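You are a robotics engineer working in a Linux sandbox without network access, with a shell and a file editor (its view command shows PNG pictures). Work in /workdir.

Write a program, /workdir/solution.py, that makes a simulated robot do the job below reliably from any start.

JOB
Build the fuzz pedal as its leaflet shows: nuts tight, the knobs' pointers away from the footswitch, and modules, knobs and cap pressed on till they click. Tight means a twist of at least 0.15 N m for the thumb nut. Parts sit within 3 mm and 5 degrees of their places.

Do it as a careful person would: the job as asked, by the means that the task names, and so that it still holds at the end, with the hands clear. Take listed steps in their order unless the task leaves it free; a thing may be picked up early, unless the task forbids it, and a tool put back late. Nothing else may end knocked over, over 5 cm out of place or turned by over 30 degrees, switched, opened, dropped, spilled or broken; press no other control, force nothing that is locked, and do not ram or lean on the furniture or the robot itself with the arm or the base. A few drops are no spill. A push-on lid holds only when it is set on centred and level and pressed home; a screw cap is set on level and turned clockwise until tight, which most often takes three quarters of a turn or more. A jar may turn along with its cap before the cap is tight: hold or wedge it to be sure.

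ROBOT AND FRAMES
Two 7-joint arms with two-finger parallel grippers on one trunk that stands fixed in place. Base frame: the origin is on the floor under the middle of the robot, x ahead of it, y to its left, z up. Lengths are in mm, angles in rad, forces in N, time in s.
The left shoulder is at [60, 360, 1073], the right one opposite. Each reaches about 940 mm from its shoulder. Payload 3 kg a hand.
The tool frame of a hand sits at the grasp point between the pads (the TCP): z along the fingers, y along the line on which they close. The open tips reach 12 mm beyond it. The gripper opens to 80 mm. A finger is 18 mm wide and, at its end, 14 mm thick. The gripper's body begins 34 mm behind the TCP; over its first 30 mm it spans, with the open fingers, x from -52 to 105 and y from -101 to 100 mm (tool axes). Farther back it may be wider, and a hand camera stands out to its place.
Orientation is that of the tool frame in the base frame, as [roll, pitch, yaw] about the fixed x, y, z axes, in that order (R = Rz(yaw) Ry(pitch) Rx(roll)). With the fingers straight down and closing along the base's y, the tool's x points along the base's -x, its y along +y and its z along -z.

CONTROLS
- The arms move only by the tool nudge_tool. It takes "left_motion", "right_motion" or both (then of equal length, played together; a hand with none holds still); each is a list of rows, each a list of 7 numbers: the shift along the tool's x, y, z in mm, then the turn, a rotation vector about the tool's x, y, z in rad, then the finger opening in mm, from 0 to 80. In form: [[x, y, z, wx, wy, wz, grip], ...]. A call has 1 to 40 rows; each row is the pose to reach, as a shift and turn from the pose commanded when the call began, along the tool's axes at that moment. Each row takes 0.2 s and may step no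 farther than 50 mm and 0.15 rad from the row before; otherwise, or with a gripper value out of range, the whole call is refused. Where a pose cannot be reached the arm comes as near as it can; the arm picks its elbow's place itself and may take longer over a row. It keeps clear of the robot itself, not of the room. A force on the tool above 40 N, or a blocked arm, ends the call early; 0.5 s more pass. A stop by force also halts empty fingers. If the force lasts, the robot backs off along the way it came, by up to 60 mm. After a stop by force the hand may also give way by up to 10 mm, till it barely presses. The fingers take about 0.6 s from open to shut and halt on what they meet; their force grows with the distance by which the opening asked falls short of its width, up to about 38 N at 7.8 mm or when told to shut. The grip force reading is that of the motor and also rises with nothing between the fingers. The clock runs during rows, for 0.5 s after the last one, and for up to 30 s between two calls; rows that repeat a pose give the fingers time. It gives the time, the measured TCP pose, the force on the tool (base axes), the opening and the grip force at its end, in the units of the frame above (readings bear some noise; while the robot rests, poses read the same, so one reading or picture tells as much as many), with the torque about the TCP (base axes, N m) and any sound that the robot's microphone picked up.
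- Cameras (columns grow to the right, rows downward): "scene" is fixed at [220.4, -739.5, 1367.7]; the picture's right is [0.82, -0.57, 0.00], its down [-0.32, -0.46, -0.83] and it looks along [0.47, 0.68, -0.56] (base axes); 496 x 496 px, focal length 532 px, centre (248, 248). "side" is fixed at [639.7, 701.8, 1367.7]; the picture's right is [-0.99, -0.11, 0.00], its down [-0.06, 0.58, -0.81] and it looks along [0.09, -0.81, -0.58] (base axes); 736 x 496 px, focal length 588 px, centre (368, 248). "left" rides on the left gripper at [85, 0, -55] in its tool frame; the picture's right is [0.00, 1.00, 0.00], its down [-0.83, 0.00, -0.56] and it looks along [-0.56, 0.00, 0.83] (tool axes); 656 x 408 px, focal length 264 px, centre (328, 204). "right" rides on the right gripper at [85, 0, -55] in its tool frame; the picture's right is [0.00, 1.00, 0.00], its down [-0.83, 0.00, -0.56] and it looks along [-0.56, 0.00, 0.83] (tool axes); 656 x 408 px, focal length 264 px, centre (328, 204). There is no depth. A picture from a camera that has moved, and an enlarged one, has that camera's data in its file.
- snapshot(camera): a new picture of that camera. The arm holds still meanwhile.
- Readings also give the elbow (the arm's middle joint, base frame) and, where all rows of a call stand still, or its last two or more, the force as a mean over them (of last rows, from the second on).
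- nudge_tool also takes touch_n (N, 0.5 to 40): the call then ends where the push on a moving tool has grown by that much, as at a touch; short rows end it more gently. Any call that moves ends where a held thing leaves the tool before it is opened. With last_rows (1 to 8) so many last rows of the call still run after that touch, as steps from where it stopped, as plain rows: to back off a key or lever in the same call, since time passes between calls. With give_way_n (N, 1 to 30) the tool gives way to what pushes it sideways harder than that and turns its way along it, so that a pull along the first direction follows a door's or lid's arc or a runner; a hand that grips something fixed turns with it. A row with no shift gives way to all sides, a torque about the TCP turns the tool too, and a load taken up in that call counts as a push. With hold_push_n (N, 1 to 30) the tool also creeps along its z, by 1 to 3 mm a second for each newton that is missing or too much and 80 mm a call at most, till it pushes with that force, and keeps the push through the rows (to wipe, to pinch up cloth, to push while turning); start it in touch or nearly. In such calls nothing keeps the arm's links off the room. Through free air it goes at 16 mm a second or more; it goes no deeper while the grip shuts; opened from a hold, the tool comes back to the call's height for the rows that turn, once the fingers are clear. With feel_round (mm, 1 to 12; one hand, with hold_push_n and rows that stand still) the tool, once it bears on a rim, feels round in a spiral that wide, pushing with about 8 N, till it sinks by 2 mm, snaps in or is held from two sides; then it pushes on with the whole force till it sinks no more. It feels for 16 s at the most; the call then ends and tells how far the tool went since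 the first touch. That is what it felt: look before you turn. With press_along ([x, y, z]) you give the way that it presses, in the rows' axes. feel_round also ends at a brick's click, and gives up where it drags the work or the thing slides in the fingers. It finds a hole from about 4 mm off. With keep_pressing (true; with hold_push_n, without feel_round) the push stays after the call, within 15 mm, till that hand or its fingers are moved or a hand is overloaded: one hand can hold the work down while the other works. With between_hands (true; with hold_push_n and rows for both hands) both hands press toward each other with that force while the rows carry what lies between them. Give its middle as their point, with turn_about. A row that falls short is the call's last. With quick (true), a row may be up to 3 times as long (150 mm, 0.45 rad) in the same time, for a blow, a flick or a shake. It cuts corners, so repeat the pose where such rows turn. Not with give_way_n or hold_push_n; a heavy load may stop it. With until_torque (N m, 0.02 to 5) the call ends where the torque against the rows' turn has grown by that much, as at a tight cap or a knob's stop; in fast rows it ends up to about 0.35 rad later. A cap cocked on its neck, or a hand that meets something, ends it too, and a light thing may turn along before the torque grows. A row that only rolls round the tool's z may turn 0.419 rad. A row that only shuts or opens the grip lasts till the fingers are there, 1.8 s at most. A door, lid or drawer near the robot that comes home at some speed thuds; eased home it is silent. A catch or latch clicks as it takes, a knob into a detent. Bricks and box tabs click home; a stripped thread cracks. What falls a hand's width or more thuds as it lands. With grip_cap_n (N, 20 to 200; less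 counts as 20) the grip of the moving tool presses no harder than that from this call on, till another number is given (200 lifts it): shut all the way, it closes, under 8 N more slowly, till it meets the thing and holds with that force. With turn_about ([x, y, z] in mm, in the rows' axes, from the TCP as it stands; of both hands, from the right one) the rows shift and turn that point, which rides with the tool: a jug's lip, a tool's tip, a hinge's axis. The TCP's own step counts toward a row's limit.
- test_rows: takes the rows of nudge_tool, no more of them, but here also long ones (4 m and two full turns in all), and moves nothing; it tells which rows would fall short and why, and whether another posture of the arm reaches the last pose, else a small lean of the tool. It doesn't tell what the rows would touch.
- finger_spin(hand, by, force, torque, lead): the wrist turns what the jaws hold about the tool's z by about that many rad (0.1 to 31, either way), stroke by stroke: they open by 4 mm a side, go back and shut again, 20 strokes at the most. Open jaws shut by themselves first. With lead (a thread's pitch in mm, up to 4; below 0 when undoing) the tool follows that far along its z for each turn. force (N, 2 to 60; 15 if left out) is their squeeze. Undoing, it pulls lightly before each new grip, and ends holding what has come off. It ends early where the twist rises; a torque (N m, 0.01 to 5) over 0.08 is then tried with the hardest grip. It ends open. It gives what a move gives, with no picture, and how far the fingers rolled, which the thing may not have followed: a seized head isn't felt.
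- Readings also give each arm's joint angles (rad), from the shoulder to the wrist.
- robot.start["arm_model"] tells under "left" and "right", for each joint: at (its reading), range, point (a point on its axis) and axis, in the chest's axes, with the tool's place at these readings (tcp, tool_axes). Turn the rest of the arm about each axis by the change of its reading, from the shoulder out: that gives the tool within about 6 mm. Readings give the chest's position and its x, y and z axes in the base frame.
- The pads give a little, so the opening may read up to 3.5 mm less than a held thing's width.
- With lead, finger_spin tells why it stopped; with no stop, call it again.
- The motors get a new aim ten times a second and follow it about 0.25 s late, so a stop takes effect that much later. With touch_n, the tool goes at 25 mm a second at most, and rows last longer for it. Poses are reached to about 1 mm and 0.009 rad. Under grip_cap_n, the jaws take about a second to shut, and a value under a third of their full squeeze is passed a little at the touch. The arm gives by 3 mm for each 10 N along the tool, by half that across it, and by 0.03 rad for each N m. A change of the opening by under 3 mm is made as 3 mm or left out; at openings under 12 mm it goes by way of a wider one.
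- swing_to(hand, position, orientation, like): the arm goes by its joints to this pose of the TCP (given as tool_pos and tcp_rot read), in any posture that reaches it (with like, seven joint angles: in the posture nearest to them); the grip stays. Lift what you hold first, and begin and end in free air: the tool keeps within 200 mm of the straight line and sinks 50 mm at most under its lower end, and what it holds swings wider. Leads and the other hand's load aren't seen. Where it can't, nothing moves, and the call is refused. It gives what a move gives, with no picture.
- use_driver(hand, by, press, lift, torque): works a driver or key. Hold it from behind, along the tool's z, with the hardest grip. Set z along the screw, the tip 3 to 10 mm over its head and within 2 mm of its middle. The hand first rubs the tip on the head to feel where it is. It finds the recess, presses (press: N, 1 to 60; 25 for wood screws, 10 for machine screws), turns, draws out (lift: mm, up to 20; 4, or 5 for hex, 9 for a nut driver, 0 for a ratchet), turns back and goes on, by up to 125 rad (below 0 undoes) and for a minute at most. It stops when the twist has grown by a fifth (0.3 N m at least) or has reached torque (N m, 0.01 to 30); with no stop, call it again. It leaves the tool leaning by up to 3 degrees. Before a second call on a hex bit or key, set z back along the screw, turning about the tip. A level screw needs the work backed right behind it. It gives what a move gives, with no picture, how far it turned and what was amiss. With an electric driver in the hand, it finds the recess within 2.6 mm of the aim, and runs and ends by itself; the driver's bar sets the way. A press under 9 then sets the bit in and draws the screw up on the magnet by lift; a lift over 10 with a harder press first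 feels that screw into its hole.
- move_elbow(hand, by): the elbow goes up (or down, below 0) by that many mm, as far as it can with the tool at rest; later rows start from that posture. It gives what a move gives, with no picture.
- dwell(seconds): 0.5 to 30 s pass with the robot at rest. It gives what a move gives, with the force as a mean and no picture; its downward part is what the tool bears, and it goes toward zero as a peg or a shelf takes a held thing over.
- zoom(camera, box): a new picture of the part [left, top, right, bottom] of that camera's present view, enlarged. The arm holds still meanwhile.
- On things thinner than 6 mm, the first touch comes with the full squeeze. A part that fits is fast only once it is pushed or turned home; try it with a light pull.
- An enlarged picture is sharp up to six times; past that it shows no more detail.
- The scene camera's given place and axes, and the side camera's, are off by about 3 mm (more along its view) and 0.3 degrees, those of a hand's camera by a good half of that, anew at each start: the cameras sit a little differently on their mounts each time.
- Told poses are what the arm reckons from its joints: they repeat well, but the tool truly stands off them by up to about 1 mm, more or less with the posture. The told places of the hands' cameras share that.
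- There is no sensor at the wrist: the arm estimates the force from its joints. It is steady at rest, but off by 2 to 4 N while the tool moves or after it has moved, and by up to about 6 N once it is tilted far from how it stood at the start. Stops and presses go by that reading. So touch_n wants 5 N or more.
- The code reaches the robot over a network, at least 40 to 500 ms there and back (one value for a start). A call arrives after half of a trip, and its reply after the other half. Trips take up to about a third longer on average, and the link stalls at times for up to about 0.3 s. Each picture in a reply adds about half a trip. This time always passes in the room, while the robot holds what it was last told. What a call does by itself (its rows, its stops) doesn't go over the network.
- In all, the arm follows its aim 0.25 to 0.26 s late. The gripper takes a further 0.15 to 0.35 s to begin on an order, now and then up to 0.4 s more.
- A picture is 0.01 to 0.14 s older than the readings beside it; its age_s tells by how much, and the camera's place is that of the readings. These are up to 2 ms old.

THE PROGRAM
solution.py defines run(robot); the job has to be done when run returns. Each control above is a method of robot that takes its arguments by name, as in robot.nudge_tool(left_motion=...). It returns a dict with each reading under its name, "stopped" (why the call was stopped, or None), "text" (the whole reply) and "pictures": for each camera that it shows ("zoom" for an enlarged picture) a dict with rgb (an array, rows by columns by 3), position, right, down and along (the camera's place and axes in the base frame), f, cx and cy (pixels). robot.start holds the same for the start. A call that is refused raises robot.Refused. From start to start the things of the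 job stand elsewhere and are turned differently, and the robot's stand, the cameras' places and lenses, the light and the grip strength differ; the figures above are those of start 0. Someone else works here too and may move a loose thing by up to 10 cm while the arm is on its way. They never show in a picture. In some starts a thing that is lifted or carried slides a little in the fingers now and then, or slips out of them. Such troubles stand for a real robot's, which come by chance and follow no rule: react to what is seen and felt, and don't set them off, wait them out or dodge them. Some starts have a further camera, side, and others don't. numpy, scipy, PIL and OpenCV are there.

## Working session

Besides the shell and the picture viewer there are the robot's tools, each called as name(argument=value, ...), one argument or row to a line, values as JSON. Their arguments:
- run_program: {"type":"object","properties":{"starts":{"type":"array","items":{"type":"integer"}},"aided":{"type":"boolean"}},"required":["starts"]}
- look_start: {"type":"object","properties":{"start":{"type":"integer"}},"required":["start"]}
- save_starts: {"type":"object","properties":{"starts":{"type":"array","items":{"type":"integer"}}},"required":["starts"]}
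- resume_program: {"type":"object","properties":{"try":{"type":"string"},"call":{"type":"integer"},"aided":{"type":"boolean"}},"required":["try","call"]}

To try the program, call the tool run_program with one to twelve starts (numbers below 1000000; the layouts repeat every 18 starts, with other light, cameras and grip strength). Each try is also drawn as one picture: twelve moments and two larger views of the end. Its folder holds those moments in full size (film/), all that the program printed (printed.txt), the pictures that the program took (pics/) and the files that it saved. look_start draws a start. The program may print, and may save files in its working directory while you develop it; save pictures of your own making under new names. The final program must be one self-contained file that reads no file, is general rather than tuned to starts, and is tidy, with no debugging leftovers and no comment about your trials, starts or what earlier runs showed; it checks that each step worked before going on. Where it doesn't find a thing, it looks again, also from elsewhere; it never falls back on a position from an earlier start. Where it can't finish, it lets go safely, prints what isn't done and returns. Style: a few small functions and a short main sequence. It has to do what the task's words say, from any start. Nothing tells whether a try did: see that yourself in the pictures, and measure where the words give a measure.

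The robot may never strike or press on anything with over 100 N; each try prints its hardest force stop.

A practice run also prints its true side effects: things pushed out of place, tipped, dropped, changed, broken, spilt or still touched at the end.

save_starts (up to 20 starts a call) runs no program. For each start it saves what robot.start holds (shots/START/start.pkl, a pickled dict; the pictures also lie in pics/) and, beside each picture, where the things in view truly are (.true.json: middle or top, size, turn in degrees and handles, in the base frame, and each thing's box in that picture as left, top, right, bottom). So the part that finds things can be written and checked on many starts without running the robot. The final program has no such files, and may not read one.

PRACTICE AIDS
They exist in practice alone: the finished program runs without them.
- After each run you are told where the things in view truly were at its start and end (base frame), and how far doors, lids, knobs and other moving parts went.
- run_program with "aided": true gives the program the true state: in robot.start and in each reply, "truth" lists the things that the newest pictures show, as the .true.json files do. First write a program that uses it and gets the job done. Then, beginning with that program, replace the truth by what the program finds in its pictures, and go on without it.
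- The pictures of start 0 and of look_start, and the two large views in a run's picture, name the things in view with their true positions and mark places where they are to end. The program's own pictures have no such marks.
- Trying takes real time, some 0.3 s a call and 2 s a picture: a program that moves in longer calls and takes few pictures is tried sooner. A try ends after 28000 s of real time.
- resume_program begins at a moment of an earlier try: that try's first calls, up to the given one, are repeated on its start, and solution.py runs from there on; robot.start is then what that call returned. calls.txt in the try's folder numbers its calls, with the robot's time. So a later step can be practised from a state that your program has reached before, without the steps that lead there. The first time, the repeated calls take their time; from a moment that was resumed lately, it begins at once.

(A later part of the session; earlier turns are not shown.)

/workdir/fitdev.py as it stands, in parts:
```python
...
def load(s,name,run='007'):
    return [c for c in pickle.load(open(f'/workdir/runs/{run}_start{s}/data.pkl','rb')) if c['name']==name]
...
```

```bash
cd /workdir; cat lib.py hooks.py lg.sh; cat t_survey.py t_plan.py
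```

```text
import glob,pickle,sys,time
for _f in sorted(glob.glob('/workdir/src/[a-h]_*.py')): exec(compile(open(_f).read(),_f,'exec'))
np.set_printoptions(precision=2, suppress=True, linewidth=170)
# development only: logging, overlays, checkpoints
import os,traceback
from PIL import Image
np.set_printoptions(precision=2, suppress=True, linewidth=200)
CALLS=[0]; MADE=[0]; LIMIT=[800]; NOW=[0.0]; PIC=[0]; LAST={}; T0=time.time(); TAG=[str(os.getpid())+'-'+str(int(T0)%100000)]
class Spy:
    def __init__(s,r): s.r=r; s.start=r.start; s.Refused=r.Refused
    def __getattr__(s,n):
        f=getattr(s.r,n)
        def g(**k):
            CALLS[0]+=1; MADE[0]+=1
            if MADE[0]>LIMIT[0]: raise SystemExit('call limit')
            try: out=f(**k)
            except s.Refused as e: say('REFUSED',e); raise
            NOW[0]=out.get('time_s',NOW[0]); LAST['r']=out
            if out.get('truth'): LAST['t']=out['truth']
            return out
        return g
def ptxt(p): return f'{p[:3,3]} yaw {np.degrees(yaw_of(p)):.1f} lean {np.degrees(lean_of(p)):.1f}'
def extra(text): return ' | '.join(l for l in text.split('\n') if l and not l.startswith(('time_s','left_','right_','chest','stops so far','left joints allow','right joints allow'))).replace('the force on the tool changed by as much as was asked','TOUCH').replace("; the commanded pose now lies on the row's line, as far along as the tool got",'').replace('; the commanded pose is now the measured one','')[:300]
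def say(*a): print(f'[{CALLS[0]} {NOW[0]:.0f}s]',*a,file=open('log.txt','a'))
def F(s): return np.array(LAST['r'][s.name+'_wrist_force'])
_play=Arm.play
def play(s,poses,**k):
    _play(s,poses,**k); g=poses[-1]
    say('   ',s.name[0],len(poses),s.pose[:3,3],'e',s.pose[:3,3]-g[:3,3],(turn_of(s.pose@inverse(g))*1000).round(),'F',F(s),'g',round(s.opening,1),s.gap,k or '',extra(s.text),'q',np.array(LAST['r'][s.name+'_joint angles']).round(1)[[0,1,2,4,5,6]] if len(poses)>8 and not k else '')
Arm.play=play
_screw=Arm.screw
def screw(s,a,st):
    q=s.roll; r=_screw(s,a,st); say('  screw',f'{a:.2f} {st} q {q:.2f}>{s.roll:.2f}',s.pose[:3,3],'F',F(s),'T',LAST['r'][s.name+'_ft_torque'][2],s.gap,extra(s.text)); return r
Arm.screw=screw
def overlay(view,shape,pose,k=1.0):
    im=cv2.resize(view.rgb,None,fx=k,fy=k,interpolation=cv2.INTER_CUBIC)
    _,px,n,sharp=view.contours(shape,pose,4/view.scale(apply(pose,shape.middle)))
    for p,s in zip(px,sharp): cv2.circle(im,tuple(int(round(x)) for x in ((p+0.5)*k-0.5)*16),12,(0,255,255) if s else (255,0,255),-1,cv2.LINE_AA,4)
    return im
KINDS={'nine volt battery':'battery','circuit board':'board','pedal lid':'lid','red clipping module':'red','yellow clipping module':'yellow','thumb nut':'nut','pedal knob':'knob','footswitch cap':'cap','pedal board':'mat','pedal case':'case'}
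def versus(name,shape,out):
    mid=apply(out,shape.middle); ts=[t for t in LAST['r'].get('truth') or [] if KINDS.get(t['name'])==name.replace('shut case','lid')]
    if not ts: return ''
    t=min(ts,key=lambda t:np.linalg.norm(mid-t['centre'])); return f"| T {np.round(mid-t['centre'],1)} yaw {(t['yaw']+270)%360-180:.0f} tilt {t['tilt']}"
_fit=fit; INNER=[0]; MATCH={}
def note(what,shape,pose,view,out,m):
    if view.rgb.shape[1]<=656:
        name=next((n for n,s in SHAPES.items() if s is shape),'fingers'); PIC[0]+=1; os.makedirs('o',exist_ok=True)
        Image.fromarray(overlay(view,shape,out)).save(f'o/{CALLS[0]:04d}_{name}.jpg',quality=85)
        say(' ',what,name,m,ptxt(out),'d',apply(out,shape.middle)-apply(pose,shape.middle),np.degrees(turn_of(out@inverse(pose))).round(1),versus(name,shape,out))
def fit(shape,pose,views,*a,**k):
    out,m=_fit(shape,pose,views,*a,**k); MATCH[out.tobytes()]=m
    if not INNER[0] and isinstance(shape,Shape): note('fit',shape,pose,views[-1],out,f'm {m:.2f}')
    return out,m
_refind=refind
def refind(part,view,*a):
    INNER[0]+=1; MATCH.clear()
    try: out=_refind(part,view,*a)
    except Trouble: note('REFIND FAILED',part.shape,part.pose,view,part.pose,f'best {max(MATCH.values()):.2f}'); raise
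    finally: INNER[0]-=1
    note('refind',part.shape,part.pose,view,out,f'm {MATCH[out.tobytes()]:.2f}/{len(MATCH)}'); return out
_locate=locate
def locate(kind,view,middle,span,relief):
    INNER[0]+=1; MATCH.clear(); r,m,out=_locate(kind,view,middle,span,relief); INNER[0]-=1
    note('locate',SHAPES[kind],shifted(out,middle-apply(out,SHAPES[kind].middle)),view,out,f'r {r:.2f} m {m:.2f}'); return r,m,out
_survey=Bench.survey
def survey(s,*a,**k):
    _survey(s,*a,**k); say('SURVEY mat',ptxt(s.mat.pose))
    for p in s.parts: say('  ',p.kind,p.middle,f'yaw {np.degrees(yaw_of(p.pose)):.1f} lean {np.degrees(lean_of(p.pose)):.1f}',p.mounted or '')
Bench.survey=survey
_take=Bench.take
def take(s,part,planner):
    say('TAKE',part.kind,part.middle); p=_take(s,part,planner); say('TOOK',p.arm.name,f'w {p.grasp.width} cost {p.cost:.2f} tilt {np.linalg.norm(tilt_of(p.arm.pose)):.2f}',p.final and 'final' or 'aside '+ptxt(p.goal)); return p
Bench.take=take
_let_go=Bench.let_go
def let_go(s):
    e=sys.exc_info()[1]; msg=f'TROUBLE {e} '+'>'.join(f.name for f in traceback.extract_tb(e.__traceback__) if f.filename!='<string>'); say(msg); print(CALLS[0],msg); _let_go(s)
Bench.let_go=let_go
_insert=insert
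def insert(b,arm,seat):
    _insert(b,arm,seat); say('INSERTED',arm.held.kind,ptxt(inverse(b.first('case').pose@seat)@arm.held.pose))
_attempt=attempt
def attempt(b,step,*d):
    if b.known: checkpoint(b,step.__name__+(d[0] if d and isinstance(d[0],str) else ''))
    return _attempt(b,step,*d)
class Pk(pickle.Pickler):
    def persistent_id(s,o):
        if isinstance(o,Shape): return ('shape',next(n for n,x in SHAPES.items() if x is o))
        if isinstance(o,Spy): return ('robot',)
        if isinstance(o,type) and o.__name__ in('Bench','Arm','Part','Plan','Grasp','Refused'): return ('class',o.__name__)
def checkpoint(b,tag):
    os.makedirs('/workdir/cp',exist_ok=True); Pk(open(f'/workdir/cp/{tag}_{CALLS[0]}_{NOW[0]:.1f}.pkl','wb')).dump((CALLS[0],b)); say('CHECKPOINT',tag,f'real {time.time()-T0:.0f}s')
def restore(robot):
    t=robot.start.get('time_s',0)
    if not t: return None
    here=np.array([robot.start[n+'_tool_pos'] for n in('left','right')])
    class Un(pickle.Unpickler):
        def persistent_load(s,i): return SHAPES[i[1]] if i[0]=='shape' else robot if i[0]=='robot' else robot.Refused if i[1]=='Refused' else globals()[i[1]]
    for f in sorted([f for f in glob.glob('/workdir/cp/*.pkl') if -0.15<t-float(f.rsplit('_',1)[1][:-4])<6],key=os.path.getmtime)[::-1]:
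        n,b=Un(open(f,'rb')).load()
        if np.abs(np.array([a.told[:3,3] for a in b.arms])-here).max()<1: CALLS[0]=n; NOW[0]=t; say('RESTORED',f); return b
_run=run
def run(robot):
    global Bench
    robot=Spy(robot); b=restore(robot)
    if b is not None:
        Bench=lambda r: b
        done=[p for p in b.parts if p.mounted]; base=inverse(b.first('case').pose); inner=attempt
        def skipping(b,step,*d):
            if step is draw_case_near and b.home is not None: return
            if step is mount and any(p.kind==d[0] and np.linalg.norm((base@p.pose)[:2,3]-d[1][:2])<5 for p in done): return
            return inner(b,step,*d)
        globals()['attempt']=skipping
    _run(robot); print(f'real {time.time()-T0:.0f}s')
#!/bin/bash
# lg.sh run from to [width]
awk -v a=$2 -v b=$3 '{n=substr($1,2)+0} n>=a && n<=b' runs/$1/log.txt | cut -c1-${4:-210} | sed -E "s/ +/ /g; s/\[ /[/g; s/ \]/]/g; s/\{'touch_n': ([0-9]+)\}/t\1/; s/stopped in row ([0-9]+) \((left|right) hand\):/r\1/"
exec(open('/workdir/fitdev.py').read()); exec(open('/workdir/src/e_find.py').read())
import time
for n in map(int,sys.argv[1:]):
    t0=time.time(); views=stitched(n); T=truth(n)
    mat=find_mat(views); known=[]; line=f'L{n} mat {mat.pose[:3,3].round(0)}'
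    for kind in dict.fromkeys(KIT):
        k=KIT.count(kind); got=find_parts(kind,k,views,mat,known); line+=' '+kind[:4]
        for r,p in got[:k]:
            known.append(p); mid=p.middle; ts=[t for t in T if t['kind']==kind]; line+=f' {r:.2f}'
            if not ts: continue
            t=min(ts,key=lambda t:np.linalg.norm(mid-t['centre'])); e=np.linalg.norm((mid-t['centre'])[:2]); dy=(np.degrees(yaw_of(p.pose))-t['yaw']-90+180)%360-180
            ln=np.degrees(lean_of(p.pose))
            if e>6 or abs(ln-t['tilt'])>3 or (kind in('case','lid','board','battery','knob') and abs(dy)>10 and t['tilt']<45): line+=f" BAD(e{e:.0f} dy{dy:.0f} lean{ln:.0f}/{t['tilt']})"
        if len(got)<k: line+=' MISSING'
        line+=f' [{got[k][0]:.2f}]' if len(got)>k else ''
    print(line,f'{time.time()-t0:.0f}s',flush=True)
    pickle.dump((mat.pose,[(p.kind,p.pose) for p in known]),open(f'v/found{n}.pkl','wb'))
    sheet('v/a.png',[draw(v,[(p.shape,p.pose) for p in known+[mat]],1) for v in views],1)
exec(open('/workdir/lib.py').read())
import os
class R: Refused=KeyError
def why(b,p):
    rel=b.relief(p); pose=rel.settle(p); print('WHY',p.kind,p.middle,'axis',p.pose[:3,2],'x',p.pose[:3,0],'settle',(pose-p.pose)[2,3]); rows=[]
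    for g in grasps(p,False):
        h=pose@g.pose; t=tilt_of(h)
        rows.append((g.width,*t[:2],min(a.effort(h) for a in b.arms),rel.clearance(apply(h,finger_points(g.width+8)),2),rel.clearance(apply(h,PALM.filling),6)))
    rows=np.array(rows); n=np.linalg.norm(rows[:,1:3],axis=1); rows=rows[(n<.7)&((n>.35)|(p.kind not in SOCKETS))]
    print(np.unique(rows.round(1),axis=0)[:24])
for n in map(int,sys.argv[1:]):
    r=R(); r.start=pickle.load(open(f'shots/{n%18}/start.pkl','rb')); b=Bench(r); t0=time.time()
    m,ps=pickle.load(open(f'v/found{n%18}.pkl','rb')); b.mat=Part('mat',m); b.parts=[Part(k,p) for k,p in ps]; case=b.first('case'); case.mounted=True
    if n>=18:
        rng=np.random.default_rng(n)
        for p in rng.choice(b.loose(),5,replace=False):
            rel=b.relief(p)
            for _ in range(50):
                q=turned(shifted(p.pose,np.r_[rng.uniform(-70,70,2),0]),rng.uniform(-1,1)*UP); h=rel.under(apply(q,p.shape.filling),6)
                if np.abs(h-m[2,3]).max()<1 and (lean_of(q)<.03 or p.kind in SOCKETS): p.pose=resting(p.shape,q,np.r_[apply(q,p.shape.middle)[:2],m[2,3]]); break
    route=plan_route(b); b.reserved=route+finished_pedal(route[-1].pose); line=f'L{n} {route[-1].pose[:2,3]}'
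    def aside(p):
        global line
        t=time.time(); pl=plan_aside(b,p); t=time.time()-t
        if pl is None:
            if os.environ.get('WHY'): why(b,p)
            line+=f' !!{p.kind}{p.middle.round()} picks={len(list(picks(b,p,b.relief(p))))} lean {np.degrees(lean_of(p.pose)):.0f}'; return
        line+=f' >{p.kind}({pl.arm.name[0]} {np.linalg.norm(tilt_of(p.pose@pl.grasp.pose)):.2f} d{np.linalg.norm((pl.goal-p.pose)[:2,3]):.0f}'+(' SHIFT' if abs(pl.goal[2,2])<.9 else '')+(f' {t:.0f}s' if t>2 else '')+')'
        p.pose=pl.goal; return True
    for p in to_clear(b,route): aside(p)
    pl=plan_direct(b,case,route[-1].pose); line+=' | case '+(pl.arm.name[0] if pl else '!!'); case.pose=route[-1].pose; b.reserved=finished_pedal(case.pose)
    for kind,seat_ in SEATS.items():
        for s in seat_.places:
            p=[q for q in b.loose() if q.kind==kind][0]; seat=case.pose@level(s); pl=plan_direct(b,p,seat)
            for _ in range(2):
                if pl is None and aside(p): pl=plan_direct(b,p,seat)
            if pl is None: line+=f' !!!{kind}'
            elif pl.cost>.8: line+=f' {kind}:{pl.cost:.1f}'
            p.pose=seat; p.mounted=True
    print(line,f'{time.time()-t0:.0f}s',flush=True)
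```

```bash
cd /workdir; ls runs | tail -12; for d in runs/032*; do echo $d; grep -E "TROUBLE|REFUSED" $d/log.txt | cut -c1-170; done; python3 -c "
import pickle
s=pickle.load(open('shots/0/start.pkl','rb')); print(s['arm_model']['left']['range'], s['arm_model']['right']['range'])"
```

```text
029_start0
030_start0
031_start0
032_start0
032_start11
032_start2
032_start7
032_start8
032_start9
033_start9
034_start0
035_start0
runs/032_start0
runs/032_start11
[102 197s] TROUBLE the battery does not go into its place attempt>mount>insert
[133 257s] TROUBLE the fingers missed the battery attempt>mount>fetch>take>required
[156 302s] TROUBLE the left hand did not get where it was to go attempt>mount>fetch>take>go>required
[190 366s] TROUBLE the left hand did not get where it was to go attempt>mount>insert>go>required
[269 504s] TROUBLE the battery does not go into its place attempt>mount>insert
[347 640s] TROUBLE the battery does not go into its place run>attempt
runs/032_start2
[496 975s] TROUBLE the right hand did not get where it was to go attempt>slide_pedal>go>required
[515 1003s] TROUBLE the lid is not seen where it should be attempt>slide_pedal>take>approach>look>see_pedal>refind>required
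[533 1033s] TROUBLE the lid is not seen where it should be attempt>slide_pedal>take>approach>look>see_pedal>refind>required
[551 1063s] TROUBLE the lid is not seen where it should be attempt>slide_pedal>take>approach>look>see_pedal>refind>required
[569 1093s] TROUBLE the lid is not seen where it should be attempt>slide_pedal>take>approach>look>see_pedal>refind>required
[587 1123s] TROUBLE the lid is not seen where it should be run>attempt
runs/032_start7
[114 206s] TROUBLE the case is not seen where it should be attempt>mount>check_seat>see_pedal>refind>required
[131 240s] TROUBLE the battery is not where it was attempt>mount>fetch>take>approach>look
[149 275s] TROUBLE the battery is not where it was attempt>mount>fetch>take>approach>look
[167 310s] TROUBLE the battery is not where it was attempt>mount>fetch>take>approach>look
[184 344s] TROUBLE the battery is not where it was attempt>mount>fetch>take>approach>look
[197 357s] TROUBLE no battery is in sight run>attempt
runs/032_start8
[185 331s] TROUBLE the right hand did not get where it was to go attempt>mount>fetch>put_down>travel>go>required
[202 353s] TROUBLE no way to take the yellow attempt>mount>fetch>take>approach>required
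[214 364s] TROUBLE no way to take the yellow attempt>mount>fetch>take>approach>required
[226 375s] TROUBLE no way to take the yellow attempt>mount>fetch>take>approach>required
[238 386s] TROUBLE no way to take the yellow attempt>mount>fetch>take>approach>required
[250 398s] TROUBLE no way to take the yellow run>attempt
runs/032_start9
[358 785s] TROUBLE the left hand did not get where it was to go attempt>mount>insert>travel>go>required
[392 853s] TROUBLE the left hand did not get where it was to go attempt>mount>insert>travel>go>required
[426 921s] TROUBLE the left hand did not get where it was to go attempt>mount>insert>travel>go>required
[461 988s] TROUBLE the left hand did not get where it was to go attempt>mount>insert>travel>go>required
[496 1057s] TROUBLE the left hand did not get where it was to go attempt>mount>insert>travel>go>required
[530 1123s] TROUBLE the left hand did not get where it was to go run>attempt
[[-2.86234, 2.86234], [-1.72788, 1.72788], [-2.86234, 2.86234], [0.10472, 3.03687], [-2.86234, 2.86234], [-0.57596, 3.12414], [-3.64774, 2.07694]] [[-2.86234, 2.86234], [-1.72788, 1.72788], [-2.86234, 2.86234], [0.10472, 3.03687], [-2.86234, 2.86234], [-0.57596, 3.12414], [-3.64774, 2.07694]]
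```

```bash
cd /workdir; timeout 500 python3 t_survey.py 0 3 8 9 13 | cut -c1-330
```

```text
L0 mat [ 753. -116.  745.] case 2.19 [1.10] lid 1.93 boar 1.71 batt 2.17 BAD(e2 dy-0 lean4/0) [0.93] nut 2.03 1.88 [1.22] red 2.18 yell 2.39 [1.46] cap 1.82 [1.15] knob 2.27 1.71 1.60 [1.48] 11s
L3 mat [752.  35. 746.] case 1.96 [1.21] lid 2.02 boar 1.54 batt 1.81 nut 1.87 1.85 [1.44] red 2.22 yell 2.05 cap 1.69 [1.16] knob 2.09 1.84 1.54 [1.02] 10s
L8 mat [752.  83. 748.] case 2.01 [1.13] lid 1.99 boar 1.67 batt 2.20 nut 1.83 1.81 [1.47] red 2.39 yell 2.36 cap 1.70 [1.16] knob 1.94 1.92 1.60 BAD(e5 dy7 lean0/28) [1.18] 10s
L9 mat [752. -65. 747.] case 2.13 [1.16] lid 2.05 boar 1.65 batt 2.06 [0.91] nut 1.95 1.94 [1.32] red 2.36 yell 2.22 cap 1.95 [1.16] knob 1.76 1.46 1.66 [1.37] 13s
L13 mat [752. -15. 746.] case 2.00 [1.11] lid 1.87 boar 1.73 batt 1.98 nut 1.96 1.78 [1.41] red 2.34 yell 2.38 cap 1.90 [1.20] knob 2.20 BAD(e5 dy14 lean0/0) 1.74 1.36 [1.62] 10s
```

```bash
cd /workdir; ./lg.sh 032_start8 176 188 330; echo; ./lg.sh 032_start9 352 360 420; echo; grep -n "INSERTED knob" runs/032_start0/log.txt | head -1
```

```text
[176 317s] r 11 [694.79 -114.99 830.62] e [-0.57 -0.21 -1.14] [-6. 1. -1.] F [1.1 0.9 -1.] g 22.0 22.0 
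[177 317s] locate yellow r 2.43 m 1.00 [695.54 -118.48 753.64] yaw 94.6 lean 89.9 d [-0.15 0.28 -0.78] [0. 0. 0.] | T [1.8 -0. -0.3] yaw -86 tilt 90
[178 319s] r 3 [695.19 -115.14 810.] e [-0.02 -0.64 -0.97] [-6. 2. -2.] F [0.3 2.1 0.8] g 22.0 22.0 
[179 321s] r 6 [695.29 -115.34 785.6] e [0.08 -0.84 -0.37] [-6. 2. -2.] F [-1.6 0.6 1.8] g 22.0 22.0 t10 
[180 321s] fit yellow m 0.99 [695.42 -118.21 753.36] yaw 94.4 lean 89.9 d [-0.09 0.27 -0.27] [0.1 0. -0.2] | T [1.7 0.3 -0.6] yaw -86 tilt 90
[181 323s] r 4 [695.16 -114.15 777.09] e [0.06 0.1 -0.6] [2. -0. 1.] F [0.7 -0.5 3.7] g 22.0 22.0 t8 
[182 324s] r 6 [694.96 -114.35 765.69] e [-0.14 -0.1 -0.] [2. -1. 1.] F [0.6 1.8 1.4] g 22.0 22.0 t8 
[183 326s] r 2 [694.96 -114.35 765.69] e [0. 0. 0.] [-0. 1. 0.] F [0.6 1.5 1.5] g 0.0 15.1 
[183 326s] TOOK right w 16 cost 1.83 tilt 0.42 aside [664.97 -124.4 767.38] yaw 0.0 lean 180.0
[184 328s] r 5 [694.56 -114.15 798.99] e [-0.4 0.2 -0.36] [-0. 0. 0.] F [2. 1. -1.6] g 0.0 15.1 
[185 331s] r 20 [680.46 -126.35 799.39] e [6.34 3.66 0.1] [94. -399. 396.] F [1.6 2.2 1.2] g 0.0 0.0 r16 the held thing left the tool
[185 331s] TROUBLE the right hand did not get where it was to go attempt>mount>fetch>put_down>travel>go>required
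[186 332s] r 2 [680.46 -126.35 799.29] e [0. 0. -0.1] [-0. 0. 0.] F [0.4 2.5 0.4] g 0.0 0.0 
[187 334s] r 2 [680.46 -126.35 799.39] e [0. 0. 0.1] [-0. 0. 0.] F [0.5 2.4 0.5] g 8.0 8.1 
[188 336s] r 6 [679.66 -126.35 824.79] e [-0.8 0. 0.4] [-0. 0. 0.] F [-0.1 0.2 -0.9] g 8.0 8.1 

[352 773s] fit nut m 0.69 [600.88 272.67 747.79] yaw 21.6 lean 0.2 d [0.21 0.11 -0.28] [-0.1 -0.1 3.5] | T [0.9 0.7 0.3] yaw 44 tilt 0
[353 775s] l 4 [600.64 273.42 777.94] e [-0.18 0.73 0.15] [3. -1. 2.] F [1.7 -0.5 -0.5] g 30.2 29.8 t8 
[354 778s] l 7 [600.64 273.22 765.74] e [-0.18 0.53 -0.05] [3. -1. 2.] F [2. 0.3 0.] g 30.2 29.8 t8 
[355 780s] l 2 [600.64 273.22 765.74] e [0. 0. 0.] [0. 0. 0.] F [2. 0.6 0.] g 0.0 23.7 
[355 780s] TOOK left w 24.2 cost 0.01 tilt 0.00 final
[356 780s] refind nut m 0.80/5 [600.49 272.95 747.86] yaw 22.7 lean 0.1 d [-0.21 0.17 0.33] [-0.1 0. 1.1] | T [0.5 1. -0.6] yaw 45 tilt 0
[357 783s] l 7 [600.45 272.68 834.92] e [-0.2 -0.1 0.03] [0. 0. 2.] F [0.1 0.3 -1.1] g 0.0 23.7 
[358 785s] l 10 [676.45 -11.62 835.32] e [-16.03 61.65 0.43] [-2. 1. 71.] F [0.1 1.3 -1.5] g 0.0 23.7 left hand out of reach, approached as far as the arm can: row 7 (row 7: joint 1 at its end (1 is at the shoulder); short by 19.0 mm and 0.017 rad)
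[358 785s] TROUBLE the left hand did not get where it was to go attempt>mount>insert>travel>go>required
[359 787s] l 2 [676.65 -11.52 835.82] e [0.2 0.1 0.5] [-0. 0. 0.] F [0.1 1.2 -1.6] g 0.0 23.7 
[360 789s] l 9 [599.75 272.38 834.62] e [-1.27 -0.12 -0.29] [-2. 2. 1.] F [-0.6 -0.4 -1.4] g 0.0 23.7 

477:[429 982s] INSERTED knob [ 0.15 -0.    0.58] yaw -0.2 lean 0.3
```

```bash
cd /workdir; ./lg.sh 032_start0 424 437 260; cat runs/035_start0/printed.txt | head -30 | cut -c1-220
```

```text
[424 970s] r 3 [729.54 39.37 834.16] e [-0.23 -0.41 1.03] [2. 0. 2.] F [0.9 0.6 -0.9] g 0.0 17.7 
[425 972s] r 4 [729.74 39.67 826.76] e [-0.03 -0.11 -0.37] [2. 0. 2.] F [0.3 3.3 0.4] g 0.0 17.7 t8 
[426 972s] refind knob m 1.00/5 [728.96 39.05 810.47] yaw -1.4 lean 0.1 d [-0.02 -0.03 0.02] [0. 0.1 -0.3] | T [-1. -2. 0.8] yaw -3 tilt 1
[427 972s] refind board m 0.84/5 [688.41 -1.87 760.97] yaw -1.7 lean 0.1 d [-0.06 0.2 -0.06] [-0. 0. -0.6] | T [-1.1 -0.9 1.] yaw -1 tilt 0
[428 976s] r 4 [729.91 39.98 823.24] e [-0.21 0.35 0.18] [-3. -4. -3.] F [-0.8 0.1 0.6] g 0.0 17.7 t8 
[429 982s] r 27 [730.21 39.68 809.64] e [0.09 0.05 3.58] [-3. -4. -3.] F [-1.4 -1.2 5.6] g 0.0 17.7 t6 
[429 982s] INSERTED knob [0.15 -0. 0.58] yaw -0.2 lean 0.3
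[430 985s] r 40 [730.51 39.88 809.54] e [0.3 0.2 39.9] [5. -5. -0.] F [-1.6 0.1 2.9] g 0.0 17.7 t15 r10 TOUCH
[431 989s] r 40 [730.81 40.28 809.54] e [0.3 0.4 40.] [3. 4. 0.] F [0. -0.6 2.9] g 0.0 17.4 t20 r14 TOUCH
[432 993s] r 40 [730.61 40.28 807.84] e [-0.2 0. 38.3] [-1. -3. 2.] F [0.6 0.3 4.4] g 0.0 17.7 t25 heard: snap | r17 TOUCH
[433 996s] r 2 [730.61 40.38 807.74] e [0. 0.1 -0.1] [0. -0. -2.] F [-0.5 -0.4 0.] g 22.7 22.5 
[434 998s] r 8 [730.21 39.68 852.04] e [-0.4 -0.7 -0.7] [-7. 4. -0.] F [-0.9 0.5 -2.3] g 22.7 22.5 
[434 998s] CHECKPOINT mountknob real 1411s
[434 998s] TAKE knob [734.05 -482.2 754.25]
[435 1002s] r 14 [735.11 -482.82 829.94] e [0.96 -0.55 0.39] [-6. 10. -3.] F [-0.8 1.4 -0.1] g 24.8 25.5 
[436 1002s] locate knob r 1.96 m 0.84 [736.28 -483.52 747.72] yaw 49.5 lean 0.3 d [2.23 -1.26 1.76] [0. -0. -0.] | T [-0.7 -1.5 0.] yaw 49 tilt 0
[437 1005s] r 3 [736.97 -484.12 809.53] e [0.69 -0.7 0.56] [-4. 5. 5.] F [-0.2 0.4 0.3] g 24.8 25.5 
```

```bash
cd /workdir; grep -E "^\[[0-9]+ [0-9]+s\] +l .* q \[" runs/032_start9/log.txt | sed -E 's/ e \[.* q / q /; s/ +/ /g' | head -40 | cut -c1-120; cat runs/033_start9/printed.txt | cut -c1-250 | head -20
```

```text
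(no output)
```

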